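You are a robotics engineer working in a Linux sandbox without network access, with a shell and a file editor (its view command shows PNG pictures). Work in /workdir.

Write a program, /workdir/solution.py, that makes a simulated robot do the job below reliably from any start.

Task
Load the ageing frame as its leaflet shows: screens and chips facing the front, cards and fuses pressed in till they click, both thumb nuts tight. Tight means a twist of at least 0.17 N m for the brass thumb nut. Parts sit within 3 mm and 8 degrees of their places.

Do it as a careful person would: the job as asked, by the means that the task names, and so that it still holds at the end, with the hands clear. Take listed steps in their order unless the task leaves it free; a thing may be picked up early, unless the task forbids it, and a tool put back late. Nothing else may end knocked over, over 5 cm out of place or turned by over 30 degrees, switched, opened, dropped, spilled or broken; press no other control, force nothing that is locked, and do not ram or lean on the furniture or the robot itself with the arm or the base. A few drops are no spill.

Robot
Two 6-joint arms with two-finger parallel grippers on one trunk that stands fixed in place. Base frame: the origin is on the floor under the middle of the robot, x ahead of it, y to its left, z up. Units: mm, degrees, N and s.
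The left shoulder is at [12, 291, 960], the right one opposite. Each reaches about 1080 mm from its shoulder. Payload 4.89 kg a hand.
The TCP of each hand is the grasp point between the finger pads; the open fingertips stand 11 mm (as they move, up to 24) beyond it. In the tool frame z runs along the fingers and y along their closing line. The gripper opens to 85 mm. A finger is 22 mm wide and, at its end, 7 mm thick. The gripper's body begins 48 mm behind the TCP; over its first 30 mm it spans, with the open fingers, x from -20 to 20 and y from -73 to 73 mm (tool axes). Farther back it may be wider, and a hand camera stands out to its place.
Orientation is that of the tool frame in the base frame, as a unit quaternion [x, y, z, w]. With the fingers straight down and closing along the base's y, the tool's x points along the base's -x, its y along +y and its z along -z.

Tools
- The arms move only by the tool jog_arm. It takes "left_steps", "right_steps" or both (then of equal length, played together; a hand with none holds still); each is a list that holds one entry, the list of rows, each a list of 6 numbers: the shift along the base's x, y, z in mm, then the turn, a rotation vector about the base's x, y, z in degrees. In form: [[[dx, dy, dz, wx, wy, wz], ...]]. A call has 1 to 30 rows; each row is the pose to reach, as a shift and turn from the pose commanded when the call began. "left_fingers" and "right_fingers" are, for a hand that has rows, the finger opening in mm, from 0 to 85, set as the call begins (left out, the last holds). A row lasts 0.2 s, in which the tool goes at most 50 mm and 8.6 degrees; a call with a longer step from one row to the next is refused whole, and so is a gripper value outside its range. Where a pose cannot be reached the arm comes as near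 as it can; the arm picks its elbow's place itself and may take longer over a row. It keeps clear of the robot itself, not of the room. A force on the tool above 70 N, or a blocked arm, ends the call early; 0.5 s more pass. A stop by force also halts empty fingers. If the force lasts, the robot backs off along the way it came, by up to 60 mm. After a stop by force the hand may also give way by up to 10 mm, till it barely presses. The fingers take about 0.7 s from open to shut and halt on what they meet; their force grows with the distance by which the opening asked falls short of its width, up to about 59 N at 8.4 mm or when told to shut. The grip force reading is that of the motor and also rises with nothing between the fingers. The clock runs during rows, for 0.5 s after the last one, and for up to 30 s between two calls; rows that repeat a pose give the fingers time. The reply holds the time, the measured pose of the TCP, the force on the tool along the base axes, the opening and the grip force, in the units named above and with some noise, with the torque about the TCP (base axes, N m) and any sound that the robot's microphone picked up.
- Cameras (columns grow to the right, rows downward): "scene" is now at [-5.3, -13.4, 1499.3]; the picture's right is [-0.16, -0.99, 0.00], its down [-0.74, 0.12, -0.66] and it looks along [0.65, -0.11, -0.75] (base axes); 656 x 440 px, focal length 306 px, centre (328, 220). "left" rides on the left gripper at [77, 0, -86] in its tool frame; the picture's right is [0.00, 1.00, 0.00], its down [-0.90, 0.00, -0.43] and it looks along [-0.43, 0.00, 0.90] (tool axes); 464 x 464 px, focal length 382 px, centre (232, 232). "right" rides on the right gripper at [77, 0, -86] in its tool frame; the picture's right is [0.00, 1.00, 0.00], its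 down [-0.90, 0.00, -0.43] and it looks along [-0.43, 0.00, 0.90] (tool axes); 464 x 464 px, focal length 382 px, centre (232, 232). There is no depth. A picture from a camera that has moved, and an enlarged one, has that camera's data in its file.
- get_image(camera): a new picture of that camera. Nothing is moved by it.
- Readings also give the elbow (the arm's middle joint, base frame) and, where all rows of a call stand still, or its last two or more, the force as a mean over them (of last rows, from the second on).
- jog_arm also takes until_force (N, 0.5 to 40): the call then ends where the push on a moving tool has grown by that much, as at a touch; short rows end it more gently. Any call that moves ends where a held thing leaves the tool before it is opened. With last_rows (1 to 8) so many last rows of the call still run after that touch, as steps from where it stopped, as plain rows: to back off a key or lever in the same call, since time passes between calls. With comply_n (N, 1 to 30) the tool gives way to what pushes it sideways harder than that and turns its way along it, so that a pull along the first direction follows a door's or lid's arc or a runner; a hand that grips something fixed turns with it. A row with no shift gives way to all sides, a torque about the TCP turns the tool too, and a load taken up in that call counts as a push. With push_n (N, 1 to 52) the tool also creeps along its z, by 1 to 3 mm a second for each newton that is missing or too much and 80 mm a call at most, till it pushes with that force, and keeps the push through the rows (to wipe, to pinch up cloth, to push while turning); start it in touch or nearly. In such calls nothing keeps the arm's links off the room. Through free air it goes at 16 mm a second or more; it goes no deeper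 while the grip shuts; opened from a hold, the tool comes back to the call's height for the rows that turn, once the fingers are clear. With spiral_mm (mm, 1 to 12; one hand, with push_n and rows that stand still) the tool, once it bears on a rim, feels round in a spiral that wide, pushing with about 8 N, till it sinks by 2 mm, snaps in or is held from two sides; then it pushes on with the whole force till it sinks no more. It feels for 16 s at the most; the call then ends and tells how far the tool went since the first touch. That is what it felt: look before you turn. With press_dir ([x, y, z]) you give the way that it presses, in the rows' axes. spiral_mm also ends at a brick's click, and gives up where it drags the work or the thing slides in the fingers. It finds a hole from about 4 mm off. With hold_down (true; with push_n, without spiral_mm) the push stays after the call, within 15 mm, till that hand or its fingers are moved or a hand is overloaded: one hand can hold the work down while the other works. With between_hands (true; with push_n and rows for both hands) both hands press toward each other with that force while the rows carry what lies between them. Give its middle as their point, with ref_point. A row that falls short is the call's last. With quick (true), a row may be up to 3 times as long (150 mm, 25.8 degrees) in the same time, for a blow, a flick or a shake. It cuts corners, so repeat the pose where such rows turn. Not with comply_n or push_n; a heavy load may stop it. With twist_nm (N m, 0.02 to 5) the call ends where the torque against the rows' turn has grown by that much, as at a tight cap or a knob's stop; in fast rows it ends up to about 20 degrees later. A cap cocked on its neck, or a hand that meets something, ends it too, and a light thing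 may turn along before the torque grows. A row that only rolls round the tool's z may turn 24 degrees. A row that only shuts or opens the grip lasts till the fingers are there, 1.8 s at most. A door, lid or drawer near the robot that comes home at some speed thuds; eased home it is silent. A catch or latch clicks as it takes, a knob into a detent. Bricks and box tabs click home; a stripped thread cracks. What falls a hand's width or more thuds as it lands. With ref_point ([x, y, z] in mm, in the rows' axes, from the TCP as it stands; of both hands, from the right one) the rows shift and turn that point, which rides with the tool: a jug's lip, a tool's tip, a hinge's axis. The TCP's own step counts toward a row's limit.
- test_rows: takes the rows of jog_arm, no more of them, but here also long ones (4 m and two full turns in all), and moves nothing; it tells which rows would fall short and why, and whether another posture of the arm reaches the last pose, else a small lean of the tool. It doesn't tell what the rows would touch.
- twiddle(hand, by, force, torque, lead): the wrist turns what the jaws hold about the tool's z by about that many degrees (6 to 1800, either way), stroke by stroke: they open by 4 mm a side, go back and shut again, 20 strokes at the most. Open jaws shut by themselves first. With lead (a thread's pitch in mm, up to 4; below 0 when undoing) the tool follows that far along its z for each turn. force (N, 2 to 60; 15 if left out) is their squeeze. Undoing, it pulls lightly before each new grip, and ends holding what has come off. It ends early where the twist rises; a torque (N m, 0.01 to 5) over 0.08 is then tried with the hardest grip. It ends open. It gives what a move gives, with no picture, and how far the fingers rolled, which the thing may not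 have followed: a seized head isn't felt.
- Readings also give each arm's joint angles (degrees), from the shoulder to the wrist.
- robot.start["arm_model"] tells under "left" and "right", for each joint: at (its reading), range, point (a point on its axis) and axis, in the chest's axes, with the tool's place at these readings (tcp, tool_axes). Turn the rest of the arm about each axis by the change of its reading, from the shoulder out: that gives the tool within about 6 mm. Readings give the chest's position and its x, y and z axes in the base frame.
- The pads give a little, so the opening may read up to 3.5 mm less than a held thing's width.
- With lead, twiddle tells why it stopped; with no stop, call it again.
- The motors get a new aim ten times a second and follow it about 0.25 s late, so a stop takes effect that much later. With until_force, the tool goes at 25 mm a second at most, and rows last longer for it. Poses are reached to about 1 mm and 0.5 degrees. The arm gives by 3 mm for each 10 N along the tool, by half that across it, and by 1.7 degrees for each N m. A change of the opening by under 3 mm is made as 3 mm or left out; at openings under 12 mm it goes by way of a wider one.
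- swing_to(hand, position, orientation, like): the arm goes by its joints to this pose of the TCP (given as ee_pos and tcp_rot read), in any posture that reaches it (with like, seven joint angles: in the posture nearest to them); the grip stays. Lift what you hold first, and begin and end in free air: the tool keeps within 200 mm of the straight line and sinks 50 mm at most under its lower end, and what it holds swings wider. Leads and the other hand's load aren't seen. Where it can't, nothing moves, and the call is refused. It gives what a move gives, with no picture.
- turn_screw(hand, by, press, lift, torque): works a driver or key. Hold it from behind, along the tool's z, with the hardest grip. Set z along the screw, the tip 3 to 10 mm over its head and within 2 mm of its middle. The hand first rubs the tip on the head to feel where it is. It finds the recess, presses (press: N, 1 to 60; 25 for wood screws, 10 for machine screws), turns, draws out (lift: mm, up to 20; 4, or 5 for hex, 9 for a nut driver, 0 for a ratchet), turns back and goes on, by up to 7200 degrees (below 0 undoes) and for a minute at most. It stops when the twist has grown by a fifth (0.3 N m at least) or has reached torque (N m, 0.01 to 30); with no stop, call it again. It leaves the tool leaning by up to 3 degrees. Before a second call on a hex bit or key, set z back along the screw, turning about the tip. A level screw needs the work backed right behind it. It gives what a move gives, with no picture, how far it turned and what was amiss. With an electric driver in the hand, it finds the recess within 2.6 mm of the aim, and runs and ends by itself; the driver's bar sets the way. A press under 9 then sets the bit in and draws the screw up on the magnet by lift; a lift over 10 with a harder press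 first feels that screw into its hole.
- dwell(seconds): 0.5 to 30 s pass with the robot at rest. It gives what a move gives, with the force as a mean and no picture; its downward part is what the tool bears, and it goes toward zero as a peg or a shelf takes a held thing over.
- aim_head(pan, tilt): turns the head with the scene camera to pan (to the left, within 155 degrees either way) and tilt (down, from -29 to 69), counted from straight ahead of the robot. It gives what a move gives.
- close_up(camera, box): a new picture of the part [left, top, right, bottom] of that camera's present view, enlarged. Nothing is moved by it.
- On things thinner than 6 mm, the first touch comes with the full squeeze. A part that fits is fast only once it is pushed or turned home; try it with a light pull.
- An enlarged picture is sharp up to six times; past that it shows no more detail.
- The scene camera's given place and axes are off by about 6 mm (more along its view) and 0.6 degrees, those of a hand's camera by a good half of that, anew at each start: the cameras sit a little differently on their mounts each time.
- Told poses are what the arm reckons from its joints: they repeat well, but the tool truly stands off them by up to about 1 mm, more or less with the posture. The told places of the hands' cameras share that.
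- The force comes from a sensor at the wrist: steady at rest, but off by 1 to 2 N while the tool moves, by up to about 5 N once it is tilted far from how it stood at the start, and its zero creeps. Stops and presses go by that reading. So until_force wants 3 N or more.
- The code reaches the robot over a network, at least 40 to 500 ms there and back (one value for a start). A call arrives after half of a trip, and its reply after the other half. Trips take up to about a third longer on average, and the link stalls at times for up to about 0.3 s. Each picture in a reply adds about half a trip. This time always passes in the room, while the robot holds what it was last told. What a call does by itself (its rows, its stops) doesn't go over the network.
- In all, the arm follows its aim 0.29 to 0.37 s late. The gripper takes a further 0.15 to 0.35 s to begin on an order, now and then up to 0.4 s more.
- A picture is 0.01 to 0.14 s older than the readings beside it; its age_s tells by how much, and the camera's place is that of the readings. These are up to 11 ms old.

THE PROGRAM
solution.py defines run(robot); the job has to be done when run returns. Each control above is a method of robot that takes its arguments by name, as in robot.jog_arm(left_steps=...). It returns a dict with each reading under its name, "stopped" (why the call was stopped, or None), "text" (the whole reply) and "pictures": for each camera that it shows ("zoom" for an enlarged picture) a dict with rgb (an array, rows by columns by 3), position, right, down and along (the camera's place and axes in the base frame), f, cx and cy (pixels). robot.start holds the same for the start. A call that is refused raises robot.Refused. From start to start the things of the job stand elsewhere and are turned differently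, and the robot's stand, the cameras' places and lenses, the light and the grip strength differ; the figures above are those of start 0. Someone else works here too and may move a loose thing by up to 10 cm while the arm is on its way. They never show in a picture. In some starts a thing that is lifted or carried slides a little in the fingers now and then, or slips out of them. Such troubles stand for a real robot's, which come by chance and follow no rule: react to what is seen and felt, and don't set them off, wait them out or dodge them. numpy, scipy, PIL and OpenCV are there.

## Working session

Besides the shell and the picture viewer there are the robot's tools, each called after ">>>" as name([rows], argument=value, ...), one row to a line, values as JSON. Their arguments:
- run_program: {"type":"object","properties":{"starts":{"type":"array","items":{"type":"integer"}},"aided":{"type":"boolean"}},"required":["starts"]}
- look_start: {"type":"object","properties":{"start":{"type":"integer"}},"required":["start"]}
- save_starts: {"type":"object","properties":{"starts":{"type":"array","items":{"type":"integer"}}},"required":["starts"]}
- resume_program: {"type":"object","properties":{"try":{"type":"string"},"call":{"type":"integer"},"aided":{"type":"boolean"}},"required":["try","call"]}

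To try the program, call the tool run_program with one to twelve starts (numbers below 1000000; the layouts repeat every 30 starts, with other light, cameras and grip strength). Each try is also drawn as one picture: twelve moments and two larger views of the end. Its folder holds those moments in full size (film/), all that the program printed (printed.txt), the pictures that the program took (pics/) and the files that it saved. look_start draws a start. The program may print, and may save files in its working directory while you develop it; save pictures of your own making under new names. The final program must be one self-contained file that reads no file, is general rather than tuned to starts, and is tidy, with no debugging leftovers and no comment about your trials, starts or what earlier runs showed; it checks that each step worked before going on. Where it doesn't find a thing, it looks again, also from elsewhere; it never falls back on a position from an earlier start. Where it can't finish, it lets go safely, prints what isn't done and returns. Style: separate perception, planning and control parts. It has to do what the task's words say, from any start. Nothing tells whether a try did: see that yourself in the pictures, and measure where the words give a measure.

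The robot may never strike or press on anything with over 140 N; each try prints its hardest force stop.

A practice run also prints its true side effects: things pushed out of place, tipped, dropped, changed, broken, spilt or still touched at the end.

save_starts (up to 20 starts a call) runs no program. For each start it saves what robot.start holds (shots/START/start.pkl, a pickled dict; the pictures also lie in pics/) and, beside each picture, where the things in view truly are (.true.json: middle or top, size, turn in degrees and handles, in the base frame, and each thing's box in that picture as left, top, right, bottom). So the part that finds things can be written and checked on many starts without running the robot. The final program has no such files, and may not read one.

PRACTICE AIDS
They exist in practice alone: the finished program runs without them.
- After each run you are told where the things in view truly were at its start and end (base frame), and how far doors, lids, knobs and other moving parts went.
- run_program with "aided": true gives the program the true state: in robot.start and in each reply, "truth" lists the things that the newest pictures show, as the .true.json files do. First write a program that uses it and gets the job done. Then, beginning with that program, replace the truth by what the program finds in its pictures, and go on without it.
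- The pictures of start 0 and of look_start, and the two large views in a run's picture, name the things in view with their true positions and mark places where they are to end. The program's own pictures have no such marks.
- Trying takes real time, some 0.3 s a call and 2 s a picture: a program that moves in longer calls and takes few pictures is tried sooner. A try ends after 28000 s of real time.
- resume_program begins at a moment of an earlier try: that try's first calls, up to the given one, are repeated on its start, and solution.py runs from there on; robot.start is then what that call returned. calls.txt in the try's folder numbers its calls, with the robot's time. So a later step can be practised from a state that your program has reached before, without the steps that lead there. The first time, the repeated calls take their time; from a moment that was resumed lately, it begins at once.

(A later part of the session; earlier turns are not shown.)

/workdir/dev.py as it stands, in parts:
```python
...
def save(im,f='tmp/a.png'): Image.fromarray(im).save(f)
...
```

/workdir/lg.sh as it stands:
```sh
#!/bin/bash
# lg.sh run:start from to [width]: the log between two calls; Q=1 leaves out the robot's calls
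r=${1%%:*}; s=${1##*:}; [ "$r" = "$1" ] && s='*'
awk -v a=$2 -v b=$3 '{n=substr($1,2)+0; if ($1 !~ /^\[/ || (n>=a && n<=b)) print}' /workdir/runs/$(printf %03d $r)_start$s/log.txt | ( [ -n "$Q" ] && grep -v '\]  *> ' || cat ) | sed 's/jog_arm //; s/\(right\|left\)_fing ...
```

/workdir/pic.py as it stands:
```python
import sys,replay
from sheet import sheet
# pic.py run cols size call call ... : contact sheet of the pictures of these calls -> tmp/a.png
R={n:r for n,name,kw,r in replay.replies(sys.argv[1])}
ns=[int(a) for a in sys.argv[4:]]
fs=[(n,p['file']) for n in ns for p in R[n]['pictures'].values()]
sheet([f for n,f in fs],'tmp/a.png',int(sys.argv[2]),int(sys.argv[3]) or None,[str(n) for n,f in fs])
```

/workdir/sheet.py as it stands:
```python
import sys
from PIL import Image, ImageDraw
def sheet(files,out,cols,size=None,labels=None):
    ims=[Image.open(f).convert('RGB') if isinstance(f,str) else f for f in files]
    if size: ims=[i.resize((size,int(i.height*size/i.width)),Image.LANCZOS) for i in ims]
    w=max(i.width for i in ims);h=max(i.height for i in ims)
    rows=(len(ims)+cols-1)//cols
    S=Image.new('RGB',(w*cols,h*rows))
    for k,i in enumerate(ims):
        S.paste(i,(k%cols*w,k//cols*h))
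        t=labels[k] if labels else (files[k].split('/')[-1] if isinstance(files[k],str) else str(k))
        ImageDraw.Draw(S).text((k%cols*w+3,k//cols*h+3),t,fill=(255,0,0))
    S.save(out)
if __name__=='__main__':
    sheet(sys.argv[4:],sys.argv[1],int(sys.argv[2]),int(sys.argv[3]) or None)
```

```bash
cd /workdir; Q=1 ./lg.sh 15:4 0 200 170 | grep -v "facing\|frame as\|as taken" | grep -v "in hand\|above\|contact\|push\|take\|inspect" | head -50; echo; Q=1 ./lg.sh 15:21 0 220 170 | grep -v "facing\|frame as\|as taken\|search" | grep "MOVE\|MISHAP\|found\|gone\|rack\|leaflet\|inspect" | head -50
```

```text
[4 4s] frame [ 610.17 -191.37 768. ] -45 0.78
[12 18s] calibrated right [ 613.45 -185.48 768.54] -44.97 [ 1.15 -1.01 0.54 0.03 2.88 1.15 -3.68 0.14 0.07 -0.11] 0.97
[17 23s] leaflet [ 6. 208. -28.] -47.97 0.53
[17 23s] fuse rack [-337.77 -23.61 -28. ] 0.20 0.43
[17 23s] found blue pattern card [212.29 84.42 15.05] -44.74 0.94 score 0.92 0.52
[17 23s] found green driver card [212.2 118.64 15.05] -44.84 1.57 score 0.87 0.62
[17 23s] found green driver card [211.74 152.58 15.05] -44.84 1.23 score 0.86 0.59
[17 23s] found green driver card [212.29 50.45 15.05] -44.85 1.44 score 0.84 0.62
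[17 23s] found green driver card [212.1 16.28 15.05] -44.92 0.87 score 0.80 0.55
[17 23s] found fuse [ 196.75 -160.63 -25.4 ] 123.35 89.91 score 0.74 0.57
[17 23s] found clamp bar [ 10.24 167.1 -24.01] -45.42 0.01 score 0.86 1
[17 23s] found thumb nut [ 41.55 -139.7 -19. ] -0.28 0 score 0.89 0.72
[17 23s] found thumb nut [ 113.96 -152.94 -19. ] -0.17 0 score 0.89 0.94
[17 23s] found cradle [-236.53 87.09 -20.87] -29.45 0.01 score 0.68 0.99
[17 23s] found cradle [-310.33 -36.18 -20.87] -132.54 0.02 score 0.61 0.96
[17 23s] found cradle [-279.32 206.16 -20.87] -1.59 0.02 score 0.74 0.99
[17 23s] found display [-267.19 -38.05 30. ] -44.94 2.07 score 0.92 0.88
[17 23s] found display [-267.31 -72.13 30. ] -44.98 1.47 score 0.90 0.82
[17 23s] found display [-267.4 -106.22 30. ] -44.96 0.81 score 0.76 0.77
[17 23s] found display [-267.85 -140.4 30. ] -44.90 0.31 score 0.75 0.77
[17 23s] search (fuse, cradle) [ -20. -110. -28.]
[22 30s] search (fuse, cradle) [-20. 110. -28.]
[27 33s] found cradle [-85.3 111.61 -20.87] -46.88 0 score 0.71 0.95
[27 33s] search (fuse) [ 220. -110. -28.]
[32 37s] search (fuse) [220. 110. -28.]
[37 41s] found fuse [207.21 -79.75 -25.4 ] -32.28 89.95 score 0.59 0.28
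[37 41s] search (fuse) [-260. -110. -28.]
[42 45s] search (fuse) [-260. 110. -28.]
[47 49s] search (fuse) [ -20. -110. -28.]
[52 55s] search (fuse) [-20. 110. -28.]
[57 59s] search (fuse) [ 220. -110. -28.]
[62 62s] search (fuse) [220. 110. -28.]
[67 67s] search (fuse) [-260. -110. -28.]
[72 72s] search (fuse) [-260. 110. -28.]
[77 75s] MOVE pattern card seat right ((0, 0, 39), 0, 0, 4.50) 0.35 from [212.28 85.06 -24. 0.94 0.02 0.23]
[92 103s] spiral [-88.27 63.59 0.16 -0.09 -0.01 0.02]
[96 108s] seated [-89.08 63.29 0.7 -0.19 0.99 0.03] 0.94 (([-88.3 63.7 21.46], (768, 812), -45, 0))
[101 112s] search (fuse) [ -20. -110. -28.]
[106 116s] search (fuse) [-20. 110. -28.]
[111 119s] search (fuse) [ 220. -110. -28.]
[116 123s] search (fuse) [220. 110. -28.]
[121 126s] found fuse [207.42 -79.85 -25.4 ] -32.49 89.94 score 0.60 0.24
[121 126s] found fuse [207.24 -44.47 -25.4 ] 148.39 90.01 score 0.51 0.29
[121 126s] search (fuse) [-260. -110. -28.]
[126 131s] search (fuse) [-260. 110. -28.]
[131 134s] search (fuse) [ -20. -110. -28.]
[136 141s] search (fuse) [-20. 110. -28.]
[141 144s] search (fuse) [ 220. -110. -28.]
[146 148s] search (fuse) [220. 110. -28.]
[151 152s] search (fuse) [-260. -110. -28.]

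[17 24s] leaflet [-66. 220. -28.] -49.38 0.52
[17 24s] fuse rack [198.63 -87.53 -28. ] 0.18 0.32
[17 24s] found blue pattern card [210.56 83.65 15.05] -44.70 1.73 score 0.93 0.62
[17 24s] found green driver card [211.09 16.01 15.05] -44.69 1.51 score 0.83 0.71
[17 24s] found green driver card [210.64 151.38 15.05] -44.50 1.22 score 0.88 0.65
[17 24s] found green driver card [210.77 117.48 15.05] -44.67 1.24 score 0.86 0.67
[17 24s] found green driver card [211.14 50.12 15.05] -44.71 1.80 score 0.84 0.71
[17 24s] found fuse [199.61 -71.08 -10.3 ] -44.69 0 score 0.73 1
[17 24s] found fuse [ 199.61 -139. -10.3 ] -44.49 0 score 0.77 1
[17 24s] found fuse [199.62 -37.14 -10.3 ] -44.51 0 score 0.73 1
[17 24s] found fuse [ 199.59 -105.07 -10.3 ] -44.76 0 score 0.74 1
[17 24s] found clamp bar [ 11.42 137.23 -24.01] 131.88 0.03 score 0.82 0.95
[17 24s] found thumb nut [ -27.58 -142.33 -19. ] 0.35 0 score 0.89 0.75
[17 24s] found thumb nut [ 98.37 -141.4 -19. ] 0.30 0 score 0.89 1
[17 24s] found cradle [-249.38 34.27 -20.88] -47.10 0.01 score 0.69 0.99
[17 24s] found cradle [-242.28 85.4 -20.88] -46.20 0.01 score 0.74 0.99
[17 24s] found cradle [-230.55 132.12 -20.88] -42.30 0.01 score 0.75 0.99
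[17 24s] found cradle [-242.4 175.34 -20.88] -47.03 0.01 score 0.71 0.99
[17 24s] found display [-265.32 -71.43 30. ] -44.90 3.34 score 0.87 0.86
[17 24s] found display [-265. -105.42 30. ] -44.84 3.17 score 0.89 0.84
[17 24s] found display [-264.79 -37.57 30. ] -44.85 3.87 score 0.89 0.86
[17 24s] found display [-264.79 -139.44 30. ] -44.78 2.39 score 0.95 0.83
[17 24s] MOVE pattern card seat right ((0, 0, 39), 180, 20, 4.50) 3.94 from [210.54 84.83 -23.98 1.73 0.03 0.18]
[19 33s] inspect blue pattern card 0 [213.67 85.72 -23.98 1.72 0.03 0.05] moved [ 2.85 -1.58 0. -0.01 0.01 -0.13] 1 144
[36 58s] MOVE driver card 1 seat right ((0, 0, 39), 0, 0, 4.50) 0.39 from [211.07 17.04 -23.99 1.51 0.02 0.2 ]
[38 64s] inspect green driver card 0 [212.77 18.8 -23.94 3.17 0.03 -0.01] moved [ 2.44 0.05 0.05 1.19 -1.15 -0.21] 1 160
[55 90s] MOVE driver card 2 seat right ((0, 0, 39), 180, 10, 4.50) 2.31 from [211.11 51.35 -23.98 1.8 0.04 0.17]
[57 96s] inspect green driver card 0 [213.42 52.65 -23.94 2.99 0.03 0.05] moved [ 2.56 -0.7 0.04 0.84 -0.84 -0.13] 0.98 159
[74 123s] MOVE driver card 3 seat right ((0, 0, 39), 180, 35, 4.50) 6.86 from [210.75 118.32 -23.99 1.24 0.02 0.21]
[76 125s] inspect green driver card 0 [213.66 119.29 -24. 1.08 -0.01 0.09] moved [ 2.75 -1.36 -0.01 -0.13 0.09 -0.12] 0.97 160
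[93 151s] MOVE driver card 4 (rest, [212.77 18.8 -23.94 0. 0. 0. ]) right ((0, 0, 39), -90, 28, 4) 15.19 from [210.62 152.21 -23.99 1.22 0.02 0.38]
[96 162s] inspect green driver card 0 [213.46 153.29 -23.98 1.3 0.02 0.04] moved [ 2.77 -1.24 0.01 0.06 -0.06 -0.34] 1 156
[110 185s] MOVE driver card 4 seat right ((0, 0, 39), 0, 0, 4.50) 0.27 from [213.26 18.73 -25.48 -0.04 -0.21 -0.13]
[112 189s] inspect green driver card 0 [214.29 21.93 -25.48 0.37 -0.21 -0.73] moved [ 2.99 1.55 0. 0.29 -0.29 -0.59] 0.27 162
[116 189s] found green driver card [200.51 -4.54 15.05] -45.46 0.99 score 0.52 0.29
[116 189s] MISHAP driver card 4 it isn't there any more
[121 195s] found green driver card [170.24 -30.57 15.05] -44.79 0.24 score 0.73 0.04
[121 195s] found green driver card [173.52 -4.68 15.05] -45.15 0.03 score 0.62 0.31
[131 204s] found green driver card [195.95 -20.24 15.05] -44.87 0.02 score 0.68 0.09
[131 204s] found green driver card [198.74 2.45 15.05] -45.41 0.02 score 0.61 0.27
[136 207s] found green driver card [168.85 4.68 15.05] -44.85 0.01 score 0.57 0.24
[141 210s] found green driver card [167.67 -20.37 15.05] -44.97 0.33 score 0.66 0.15
[141 210s] found green driver card [174.57 1.8 15.05] -45.26 0.04 score 0.54 0.24
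[156 220s] found green driver card [208.92 -23.26 15.05] -44.85 0.01 score 0.70 0.05
[156 220s] found green driver card [211.71 -0.53 15.05] -45.29 0.31 score 0.72 0.38
[156 220s] MOVE driver card 4 seat right ((0, 0, 39), 0, 0, 4.50) 0.27 from [211.73 -0.74 -24. -0.31 -0.03 -0.41]
[158 225s] inspect green driver card 0 [211.73 -0.74 -24. -0.31 -0.03 -0.41] moved [ 0. -0. 0. 0. -0. 0.] 0 178
[162 225s] found green driver card [201.57 -8.66 15.05] -45.56 0.34 score 0.52 0.32
[162 225s] found green driver card [203.86 11.85 15.05] -45.64 0.14 score 0.50 0.28
[162 225s] MISHAP driver card 4 it isn't there any more
```

```bash
cd /workdir; ./lg.sh 15:0 125 151 330 | grep -v "facing\|frame as\|as taken\|search"; ./lg.sh 15:0 210 218 330 | grep " > "; ./lg.sh 15:21 104 111 330
```

```text
[125 211s] > r 3 {} [ 677.6 -146.1 812.8] F [-0.5 -0.3 1.1] M [ 0.05 -0.08 0.01] w 5.20 g 56.20 
[126 213s] > r 3 {} [ 678.4 -146.2 810.2] F [ 0.1 -0.7 0.5] M [0.09 0.01 0.01] w 5.20 g 56.10 
[126 213s] above [-31.31 23.59 9.25 -0.13 0.05 0.25]
[127 214s] > r 12 {until_force:4} [ 678.2 -147.3 808. ] F [-0.7 -0.5 -0.1] M [ 0.03 -0.06 0. ] w 5.20 g 56.50 stopped in row 4 (right hand): touch
[127 214s] contact [-30.67 22.67 7.05 -0.13 0.05 0.25]
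[128 221s] > r 4 {push_n:10, , spiral_mm:2.50} [ 679. -147.3 806.5] F [-1.1 -0.7 0.4] M [-0.02 -0.09 -0.02] w 5.20 g 55.90 the right tool went since the first touch: [0.9, -0.3, -0.8] | stopped in row 4 (right hand): it sank and bears again, or is held from two sides; the commanded pose is now the measured one
[128 221s] spiral [-29.83 22.77 5.55 -0.93 -0.41 0.11]
[129 223s] > r 4 {push_n:25, } [ 679. -147.3 806.4] F [-7.5 -2.4 23.5] M [-0.13 0.09 -0.02] w 5.20 g 55.90 
[129 223s] push 25 [-29.77 22.79 5.45 -0.89 -0.52 0.11]
[130 225s] > r 4 {push_n:50, } [ 678.8 -146.8 806.1] F [-14.8 -5.1 49.5] M [-0.26 0.27 -0.01] w 5.20 g 56.60 
[130 225s] push 50 [-30.12 23. 5.16 -0.91 -0.77 0.11]
[131 226s] > r 5 {} [ 678.8 -146.9 806.1] F [-8.6 -3.7 28.5] M [-0.14 0.12 -0.01] w 5.20 g 56.20 
[133 226s] in hand [-0.02 -0. -0.03 0. -0.01 -0. ] 1 18
[134 229s] > r 4 {} [ 678.7 -147.5 806.1] F [-2.6 -5.4 13.2] M [-0.17 -0.08 0.02] w 5.20 g 56.10 
[135 231s] > r 5 {} [ 678.5 -147.5 806.1] F [ 1.5 -6.5 4. ] M [-0.24 -0.18 0. ] w 5.20 g 55.80 
[135 231s] above [-30.21 22.92 5.18 0.17 -0.09 -0.11]
[136 232s] > r 8 {until_force:4} [ 678.5 -147.4 806.1] F [ 1.1 -3.4 -0.3] M [-0.06 -0.16 0.01] w 5.20 g 56.60 stopped in row 4 (right hand): touch
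[136 232s] contact [-30.17 22.89 5.18 0. -0.28 -0.11]
[137 250s] > r 4 {push_n:10, , spiral_mm:2.50} [ 678.1 -148.7 806.3] F [-1.6 6.3 7.8] M [ 0.15 -0.02 -0.05] w 5.20 g 56 the right tool went since the first touch: [-0.4, -1.1, 0.0]
[137 250s] spiral [-31.48 22.69 5.45 1.73 3.04 0.46]
[138 251s] > r 4 {push_n:25, } [ 678.4 -148.8 805.5] F [-6.9 2.1 26. ] M [0.13 0.13 0.04] w 5.20 g 56.30 
[138 251s] push 25 [-31.1 22.82 4.64 1.66 2.89 -0.77]
[139 253s] > r 4 {push_n:50, } [ 678.3 -148.7 805.5] F [-13.6 0.5 50. ] M [0.05 0.24 0.03] w 5.20 g 56 
[139 253s] push 50 [-31.12 22.87 4.64 1.75 2.67 -0.77]
[140 255s] > r 5 {} [ 678.3 -148.7 805.5] F [-7.4 2.1 28. ] M [0.08 0.11 0.05] w 5.20 g 55.90 
[142 255s] in hand [-0.04 0. -0.04 0. -0.02 -0. ] 1 18
[143 257s] > r 4 {} [ 678. -146.7 805.4] F [-3.5 1.5 10.8] M [ 0.15 0. -0.01] w 5.20 g 56.50 
[144 259s] > r 5 {} [ 677.9 -146.8 805.4] F [0. 2. 0.1] M [ 0.17 -0.12 0. ] w 5.20 g 56 
[144 259s] above [-31.1 22.84 4.52 -0.09 -0.09 -0.11]
[145 261s] > r 8 {until_force:4} [ 677.8 -147. 805.4] F [-0.6 0.4 0.2] M [ 0.02 -0.14 -0.01] w 5.20 g 55.60 stopped in row 4 (right hand): touch
[145 261s] contact [-31.11 22.81 4.52 0.23 0.04 -0. ]
[146 262s] > r 4 {push_n:25, } [ 677.9 -146.8 805.3] F [-7.2 -2.1 26.8] M [0.03 0.09 0. ] w 5.20 g 56.50 
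[146 262s] push 25 [-31.13 22.9 4.42 0.02 -0.04 -0. ]
[147 264s] > r 4 {push_n:50, } [ 677.7 -146.7 805.2] F [-11. -2.2 49.5] M [-0.08 0.13 -0.01] w 5.20 g 56.90 
[147 264s] push 50 [-31.01 22.9 4.32 0.13 -0.62 -0. ]
[148 266s] > r 5 {} [ 677.8 -146.6 805.2] F [-6.9 0.2 26.4] M [-0.06 -0.02 0.01] w 5.20 g 56.20 
[149 267s] > r 8 {} [ 702.7 -175.5 800.8] F [-0.8 0.9 0.7] M [-0.12 -0.12 0.01] w 5.20 g 56.20 stops so far: 1, the hardest at 70 N | stopped in row 4 (right hand): the force on the tool passed its limit at 70 N (the readings are from after the stop); the commanded pose is now the measured one
[151 267s] in hand [0. 0. 0. 0. 0. 0.] 0 18
[210 389s] > r 2 {} [ 663.7 -161.3 808.4] F [-2. 0.9 0. ] M [-0.1 -0.22 -0.17] w 18.70 g 58.40 stops so far: 3, the hardest at 77 N
[211 390s] > r 3 {} [ 663. -160.2 806. ] F [-1.1 0.9 -0.1] M [-0.1 -0.12 -0.11] w 18.70 g 58.40 stops so far: 3, the hardest at 77 N
[212 392s] > r 13 {until_force:4} [ 662.8 -160.3 803.7] F [-0.6 1.4 0.7] M [-0.18 -0.1 -0.17] w 18.70 g 58.60 stops so far: 3, the hardest at 77 N | stopped in row 6 (right hand): touch
[213 410s] > r 4 {push_n:10, , spiral_mm:2.50} [ 660.7 -162.2 801.7] F [0.3 6.3 2.2] M [ 0.06 -0.25 0. ] w 18.70 g 58.70 the right tool went since the first touch: [-1.9, -1.6, -1.8] | stops so far: 3, the hardest at 77 N
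[214 411s] > r 4 {push_n:25, } [ 660.6 -162.4 799.8] F [-4.6 5.9 22.6] M [ 0.24 -0.44 0.12] w 18.70 g 58.60 stops so far: 3, the hardest at 77 N
[215 413s] > r 4 {push_n:50, } [ 660.5 -162.7 797.1] F [-8. 4.1 48.7] M [ 0.57 -0.69 0.2 ] w 18.70 g 58.20 heard: snap | stops so far: 3, the hardest at 77 N
[216 414s] > r 1 {f:25} [ 659.6 -164.1 793.8] F [-3. -0.5 3.9] M [-0.06 -0.14 -0.13] w 21.30 g 0 stops so far: 4, the hardest at 77 N | stopped in row 1 (right hand): the force on the tool passed its limit at 70 N (the readings are from after the stop); the commanded pose is now the measured one
[217 416s] > r 6 {} [ 660. -164.3 817.6] F [-1.4 1. -0.6] M [-0.07 -0.18 -0.18] w 21.60 g 0 stops so far: 4, the hardest at 77 N
[218 418s] > r 2 {f:85} [ 640.2 -183.4 840.5] F [-1. 1.1 -0.6] M [-0.08 -0.13 -0.14] w 84.80 g 0.20 stops so far: 4, the hardest at 77 N
[105 175s] as taken [ 0.18 -0.01 0.13 0.1 0.24 -0.11] 0.69 144
[105 175s] in hand [-1.11 0. 0.45 0.18 -7.32 -0.26] 0.85 137
[106 177s] > r 3 {} [ 946.8 -293.4 810.5] F [-1. -0.4 -0.1] M [ 0.09 -0.12 -0.14] w 34 g 58.10 
[107 179s] > r 3 {} [ 946.9 -293.3 807.5] F [-1.2 -0.5 -0.2] M [ 0.13 -0.16 -0.14] w 34 g 57.70 
[107 179s] above [212.37 18.1 -13.65 0.12 0. 0.25]
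[108 182s] > r 14 {until_force:4} [ 947.9 -293.2 795.7] F [-1.4 -0.4 2.8] M [ 0.12 -0.19 -0.12] w 34 g 58 
[108 182s] contact [213.26 18.73 -25.48 -0.04 -0.21 -0.13]
[109 184s] > r 1 {f:42} [ 947.7 -292.9 793.9] F [-0.9 -0.3 -0.1] M [ 0.08 -0.13 -0.14] w 42 g 0.10 
[110 185s] > r 6 {} [ 947.7 -293.1 818.9] F [-0.9 -0.5 -0.2] M [ 0.12 -0.12 -0.13] w 42 g 0.10 
[110 185s] MOVE driver card 4 seat right ((0, 0, 39), 0, 0, 4.50) 0.27 from [213.26 18.73 -25.48 -0.04 -0.21 -0.13]
[111 189s] > r 14 {f:85} [ 954.3 -286.4 853.3] F [ 0.1 0.1 -0.3] M [ 0.01 0.02 -0.03] w 85.20 g 0.10 
```

```bash
cd /workdir; python3 pic.py 15:0 4 350 123 132 141 150 208 219 251 262; python3 - <<'EOF'
from PIL import Image
import numpy as np
im=np.array(Image.open('/workdir/tmp/a.png').convert('RGB'))/255
Image.fromarray((255*im**0.65).astype(np.uint8)).save('/workdir/tmp/a.png')
EOF
```

```text
(no output)
```

View /workdir/tmp/a.png

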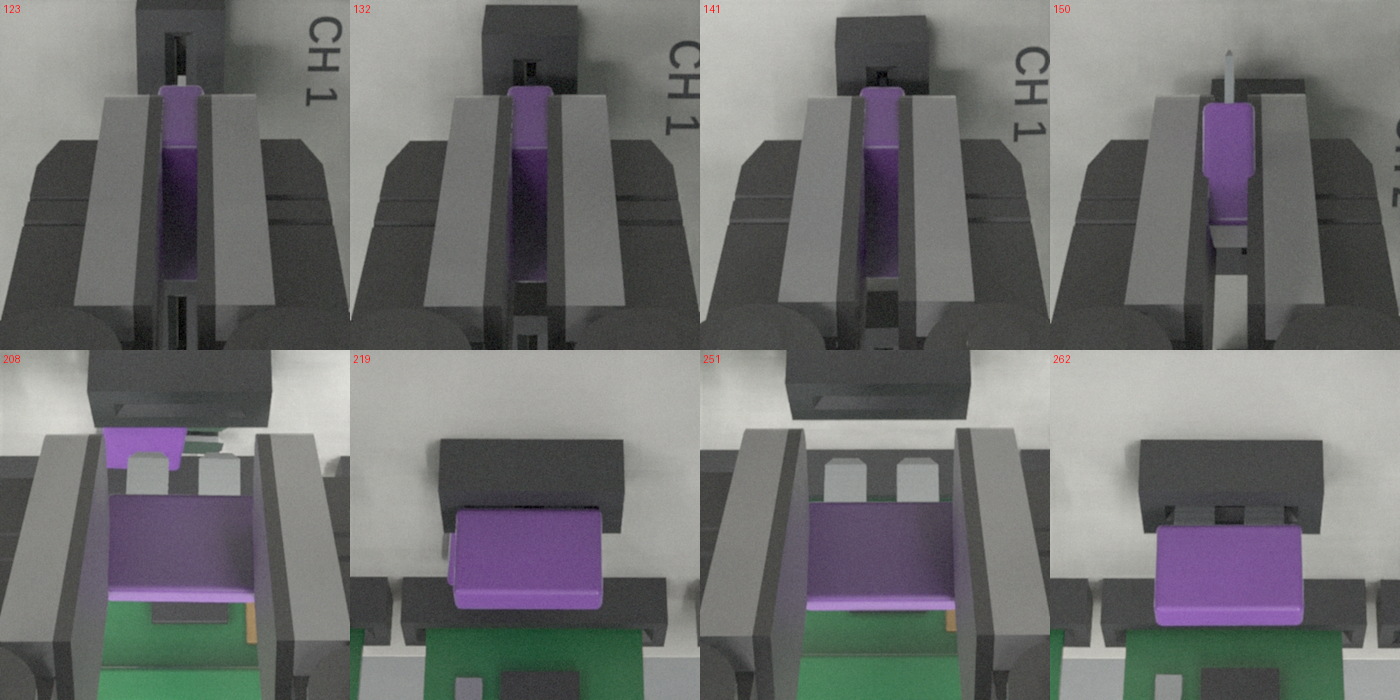

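```bash
cd /workdir && wc -l src/*.py && cat src/10_geometry.py src/20_kit.py
```

```text
  163 src/10_geometry.py
  138 src/20_kit.py
  246 src/30_outline.py
  223 src/40_finding.py
  159 src/45_bench.py
   69 src/50_kinematics.py
   72 src/52_grips.py
   40 src/55_routes.py
  125 src/57_planner.py
  104 src/70_control.py
  148 src/74_station.py
  205 src/76_trip.py
   58 src/80_job.py
 1750 total
"""Loads the ageing frame as its leaflet shows: cards, fuses, clamp bar, thumb nuts, cradles, displays.

Parts of this file: geometry, the kit's dimensions, perception, planning, control, and the job's steps.
Units are mm, degrees and N. A pose is a 4 x 4 matrix.
"""
import itertools

import cv2
import numpy as np
from scipy import ndimage
from scipy.optimize import least_squares
from scipy.spatial.transform import Rotation

# ======================================================================================================
# Geometry
# ======================================================================================================

X, Y, Z = np.eye(3)


def turn(rotvec):
    """Pose that turns by a rotation vector."""
    result = np.eye(4)
    result[:3, :3] = Rotation.from_rotvec(np.radians(rotvec)).as_matrix()
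    return result


def shift(x=0.0, y=0.0, z=0.0):
    result = np.eye(4)
    result[:3, 3] = x, y, z
    return result


def placed(position, yaw=0.0):
    """Upright pose at a position."""
    return shift(*position) @ turn(Z * yaw)


def nudge(six):
    """Pose from a shift and a rotation vector."""
    return shift(*six[:3]) @ turn(six[3:6])


def inverse(pose):
    result = np.eye(4)
    result[:3, :3] = pose[:3, :3].T
    result[:3, 3] = -pose[:3, :3].T @ pose[:3, 3]
    return result


def carry(pose, points):
    return np.asarray(points, float) @ pose[:3, :3].T + pose[:3, 3]


def rotvec_of(pose):
    return np.degrees(Rotation.from_matrix(pose[:3, :3]).as_rotvec())


def step_between(start, end):
    """Shift and rotation vector, in the base's axes, that lead from one pose to another."""
    return np.r_[end[:3, 3] - start[:3, 3], rotvec_of(end @ inverse(start))]


def stepped(pose, step):
    """The pose after a shift and a turn about its own origin, both in the base's axes."""
    result = turn(step[3:6]) @ pose
    result[:3, 3] = pose[:3, 3] + step[:3]
    return result


def yaw_of(pose):
    return float(np.degrees(np.arctan2(pose[1, 0], pose[0, 0])))


def tilt_of(pose):
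    return float(np.degrees(np.arccos(np.clip(pose[2, 2], -1, 1))))


def wrapped(angle, period=360.0):
    return (angle + period / 2) % period - period / 2


def length(vector):
    return float(np.linalg.norm(vector))


def box(xs, ys, zs):
    return np.array(list(itertools.product(xs, ys, zs)), float)


def block(x, y, size_x, size_y, zs):
    return box((x - size_x / 2, x + size_x / 2), (y - size_y / 2, y + size_y / 2), zs)


def cylinder(x, y, radius, zs, corners=24):
    angles = np.arange(corners) * 2 * np.pi / corners
    return np.array([(x + radius * np.cos(a), y + radius * np.sin(a), z) for z in zs for a in angles])


def chamfered(solid, size):
    """A box with its edges cut off, which stands in for rounded ones."""
    inward = size * np.sign(solid.mean(0) - solid)
    return np.concatenate([solid + inward * (1 - axis) for axis in (X, Y, Z)])


def carried(pose, solids):
    return [carry(pose, solid) for solid in solids]


def strut(start, end, radius):
    """Box round a round link between two points."""
    along = (end - start) / length(end - start)
    side = np.cross(along, Z if abs(along[2]) < 0.9 else X)
    side /= length(side)
    axes = np.array([along, side, np.cross(along, side)])
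    return start + box((-radius, length(end - start) + radius), (-radius, radius), (-radius, radius)) @ axes


def box_frames(solids):
    """Middles, axes and half sizes of boxes that are given by their corners."""
    corners = np.array(solids)
    edges = corners[:, [4, 2, 1]] - corners[:, :1]
    sizes = np.linalg.norm(edges, axis=2)
    return corners.mean(1), edges / sizes[..., None], sizes / 2


def clearance(first, second, enough=30.0):
    """Smallest gap between two sets of boxes, by their separating axes; below 0 where they overlap."""
    if not len(first) or not len(second):
        return enough
    first, second = np.array(first), np.array(second)
    apart = np.maximum(first.min(1)[:, None] - second.max(1), second.min(1) - first.max(1)[:, None])
    a, b = np.nonzero(apart.max(2) < enough)
    if not len(a):
        return enough
    (middle_a, axes_a, half_a), (middle_b, axes_b, half_b) = box_frames(first[a]), box_frames(second[b])
    crossed = np.cross(axes_a[:, :, None], axes_b[:, None]).reshape(-1, 9, 3)
    sizes = np.linalg.norm(crossed, axis=2, keepdims=True)
    axes = np.concatenate([axes_a, axes_b, np.where(sizes > 0.05, crossed / np.maximum(sizes, 0.05), Z)], 1)
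    gaps = np.abs(axes @ (middle_a - middle_b)[..., None])
    for box_axes, half in ((axes_a, half_a), (axes_b, half_b)):
        gaps -= np.abs(axes @ box_axes.transpose(0, 2, 1)) @ half[..., None]
    return float(min(gaps.max(1).min(), enough))


def blocked(eye, points, solids, grown=0.0):
    """Which of the points are hidden from an eye by one of the boxes."""
    hidden = np.zeros(len(points), bool)
    if len(solids):
        rays = points - eye
        just_before = 1 - 1.5 / np.linalg.norm(rays, axis=1)
        for middle, axes, half in zip(*box_frames(solids)):
            origin, heading = axes @ (eye - middle), rays @ axes.T + 1e-9
            first, second = (-half - grown - origin) / heading, (half + grown - origin) / heading
            near, far = np.minimum(first, second).max(1), np.maximum(first, second).min(1)
            hidden |= (near < far) & (near > 0) & (near < just_before)
    return hidden


def filling(solid, counts=(6, 3, 3)):
    """Points spread through a solid's bounds, clear of its faces."""
    low, high = solid.min(0), solid.max(0)
    return box(*[low[k] + (high[k] - low[k]) * (np.arange(counts[k]) + 1) / (counts[k] + 1) for k in range(3)])
# ======================================================================================================
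# The kit and the gripper
# ======================================================================================================
# A part's origin is the middle of its underside as it stands in the frame: x to the right, y to the back.
# The frame's origin is the middle of its top face.

BENCH_HEIGHT = 740.0
FRAME_HEIGHT = 28.0
FRAME_HALF = (146.0, 93.0)
CARD_ROW, FUSE_ROW = 63.3, 23.2
PATTERN_COLUMN = -87.75
CHANNEL_COLUMNS = (-31.8, 12.2, 56.2, 100.2)
SOCKET_HEIGHT = 7.0
STUD_COLUMNS = (-133.0, 133.0)
STUD_SHOULDER, STUD_TOP = 42.0, 61.0
CRADLE_PLACES = ((68.0, -21.0), (-68.0, -21.0), (68.0, -69.0), (-68.0, -69.0))
PEG_OFFSET, PEG_HEIGHT = 54.0, 8.0
CRADLE_SLOT_X, CRADLE_SLOT_FLOOR, CRADLE_TOP = -8.0, 6.0, 16.0
RACK_FLOOR = 4.0

SOCKETS = ([block(PATTERN_COLUMN, CARD_ROW, 59.6, 9.0, (0, SOCKET_HEIGHT))]
           + [block(x, CARD_ROW, 41.4, 9.0, (0, SOCKET_HEIGHT)) for x in CHANNEL_COLUMNS]
           + [block(x, FUSE_ROW, 24.0, 11.5, (0, SOCKET_HEIGHT)) for x in CHANNEL_COLUMNS])
STUDS = ([block(x, CARD_ROW, 12, 12, (0, STUD_SHOULDER)) for x in STUD_COLUMNS]
         + [block(x, CARD_ROW, 6, 6, (0, STUD_TOP)) for x in STUD_COLUMNS])
PEGS = [block(x + side * PEG_OFFSET, y, 6, 6, (0, PEG_HEIGHT)) for x, y in CRADLE_PLACES for side in (-1, 1)]
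FRAME_BODY = block(0, 0, 2 * FRAME_HALF[0], 2 * FRAME_HALF[1], (-FRAME_HEIGHT, 0))

FUSE_HOLDERS = (-51.0, -17.0, 17.0, 51.0)
FUSE_RACK = [block(0, 0, 30, 140, (0, RACK_FLOOR))] + [block(0, y, 26, 13, (0, 11.3)) for y in FUSE_HOLDERS]
LEAFLET_WIDTH, LEAFLET_LEAN = 420.0, 28.0
LEAFLET_SHEET = carry(turn(X * -LEAFLET_LEAN), block(0, 1, LEAFLET_WIDTH, 2, (0, 300)))
LEAFLET = [carry(turn(X * -LEAFLET_LEAN), block(0, 17, LEAFLET_WIDTH + 8, 40, (0, 305))),
           block(0, 100, LEAFLET_WIDTH + 8, 200, (0, 3))]


class Kind:
    """A kind of part.

    coloured holds its solids in the cue's colour, of which the first few (badge) show nothing else;
    plain holds its other solids, and front is a dark patch on its front face.
    """

    def __init__(self, name, cue, count, coloured, plain=(), badge=None, front=None, bulk=None, period=360.0):
        self.name, self.cue, self.count, self.period = name, cue, count, period
        self.coloured, self.plain, self.front = list(coloured), list(plain), front
        self.badge = self.coloured[:badge]
        self.bulk = bulk or self.coloured + self.plain
        self.spots = np.concatenate([filling(solid) for solid in self.badge])
        self.middle = (self.spots.min(0) + self.spots.max(0)) / 2
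        self.height = float(np.concatenate(self.bulk)[:, 2].max())

    def model(self, eye):
        """What an eye at this point of the part's frame can make out, by cue."""
        if self.front is not None and eye[1] < -0.2 * length(eye):
            return {self.cue: self.coloured, "dark": [self.front]}
        return {self.cue: self.coloured}


def card_solids(width):
    return [block(0, 0, width - 0.7, 7.7, (34.1, 44)), block(0, 0, width, 1.9, (0, 34.1))]


PATTERN_CARD = Kind("blue pattern card", "blue", 1, card_solids(52.0), badge=1, period=180.0)
DRIVER_CARD = Kind("green driver card", "green", 4, card_solids(34.0), badge=1, period=180.0)
FUSE_BODY = block(0, 0, 19, 5.2, (6.9, 19.1))
FUSE_BLADES = [block(x, 0, 5.2, 0.8, (0, 6.9)) for x in (-4.6, 4.6)]
FUSE = Kind("fuse", "purple", 4, [chamfered(FUSE_BODY, 0.45)], FUSE_BLADES, bulk=[FUSE_BODY] + FUSE_BLADES,
            period=180.0)
BAR = Kind("clamp bar", "red", 1, [block(0, 0, 286, 16, (0, 8))], period=180.0)
NUT = Kind("thumb nut", "brass", 2, [cylinder(0, 0, 11.9, (4, 14), 14)], bulk=[block(0, 0, 22, 22, (0, 14))],
           period=360.0 / 14)
CRADLE = Kind("cradle", "brown", 4, [block(0, 0, 122, 20, (0, 5)), box((-46, 30), (-10, 10), (4, CRADLE_TOP))],
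              [box((33, 47), (-10, -2.5), (5, 52))])
DISPLAY = Kind("display", "red", 4, [box((-32.8, -20.7), (-1.3, -1.1), (48, 60))],
               [block(0, 0, 65.6, 2.3, (0, 48.5)), box((32.8, 50.5), (-1, 1), (14, 43))],
               front=box((-33, 33), (-1.2, -1.1), (0.7, 48)))
KINDS = (PATTERN_CARD, DRIVER_CARD, FUSE, BAR, NUT, CRADLE, DISPLAY)
CARDS = (PATTERN_CARD, DRIVER_CARD)

# The piece of rack that a card or a display stands in, in the part's frame.
HOLDERS = {PATTERN_CARD: [block(0, 0, 64, 36, (-RACK_FLOOR, 0)), block(0, 0, 60, 9, (0, 8))],
           DRIVER_CARD: [block(0, 0, 64, 36, (-RACK_FLOOR, 0)), block(0, 0, 42, 9, (0, 8))],
           DISPLAY: [block(0, 0, 80, 34, (-RACK_FLOOR, 0)), block(0, 0, 76, 10, (0, 10))]}


class Seat:
    """A part's place in the frame. entry is how far above it the part first meets its socket or pin."""

    def __init__(self, name, kind, place, entry):
        self.name, self.kind, self.place, self.entry = name, kind, shift(*place), entry
        self.clicks = kind is FUSE or kind in CARDS
        self.thing = None

    def poses(self, frame):
        spins = {FUSE: (0, 180), BAR: (0, 180), NUT: range(0, 360, 45)}.get(self.kind, (0,))
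        return [frame @ self.place @ turn(Z * spin) for spin in spins]


def leaflet_steps():
    """The seats, in the leaflet's order."""
    channels = list(enumerate(CHANNEL_COLUMNS, 1))
    places = list(enumerate(CRADLE_PLACES, 1))
    return ([Seat("pattern card", PATTERN_CARD, (PATTERN_COLUMN, CARD_ROW, 0), SOCKET_HEIGHT)]
            + [Seat(f"driver card {k}", DRIVER_CARD, (x, CARD_ROW, 0), SOCKET_HEIGHT) for k, x in channels]
            + [Seat(f"fuse {k}", FUSE, (x, FUSE_ROW, 0.4), SOCKET_HEIGHT - 0.4) for k, x in channels]
            + [Seat("clamp bar", BAR, (0, CARD_ROW, 44.5), 16.0)]
            + [Seat(f"thumb nut {k}", NUT, (x, CARD_ROW, 52.5), 10.5) for k, x in enumerate(STUD_COLUMNS, 1)]
            + [Seat(f"cradle {k}", CRADLE, (x, y, 0), PEG_HEIGHT) for k, (x, y) in places]
            + [Seat(f"display {k}", DISPLAY, (x + CRADLE_SLOT_X, y, CRADLE_SLOT_FLOOR), CRADLE_TOP - CRADLE_SLOT_FLOOR)
               for k, (x, y) in places])


FINGERS_DOWN = turn(Y * 180.0)
CAMERA_ON_TOOL = shift(77.0, 0, -86.0) @ turn(Y * -25.5) @ turn(Z * 90.0)
WIDE_OPEN = 85.0


def tip_reach(opening):
    """How far the fingertips stand beyond the TCP."""
    return float(np.interp(opening, (0, 20, 30, 40, 60, 85), (24, 24, 23.4, 22.5, 19, 11)))


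def finger_solids(opening):
    tip, inner = tip_reach(opening), opening / 2
    return [box((-half, half), (side * (inner + near), side * (inner + far)), (tip - back, tip - front))
            for side in (-1, 1)
            for half, near, far, front, back in ((11, 0, 7.5, 0, 38), (7.5, 7, 14, 5, 40), (14, 0, 31, 38, 56))]


def hand_solids(opening):
    """Boxes round the fingers, their links, the gripper's body, its camera and the wrist, in the tool's frame."""
    tip = tip_reach(opening)
    links = min(opening / 2 + 46, 76)
    return finger_solids(opening) + [
        block(0, 0, 39, 2 * links, (tip - 74, tip - 54)), block(0, 0, 39, 2 * max(links, 66), (-100, tip - 74)),
        block(0, 0, 78, 78, (-200, -82)), block(0, 0, 100, 100, (-300, -200)),
        box((-58, -30), (-20, 20), (-108, -68)), box((36, 102), (-15, 15), (-125, -82))]
```

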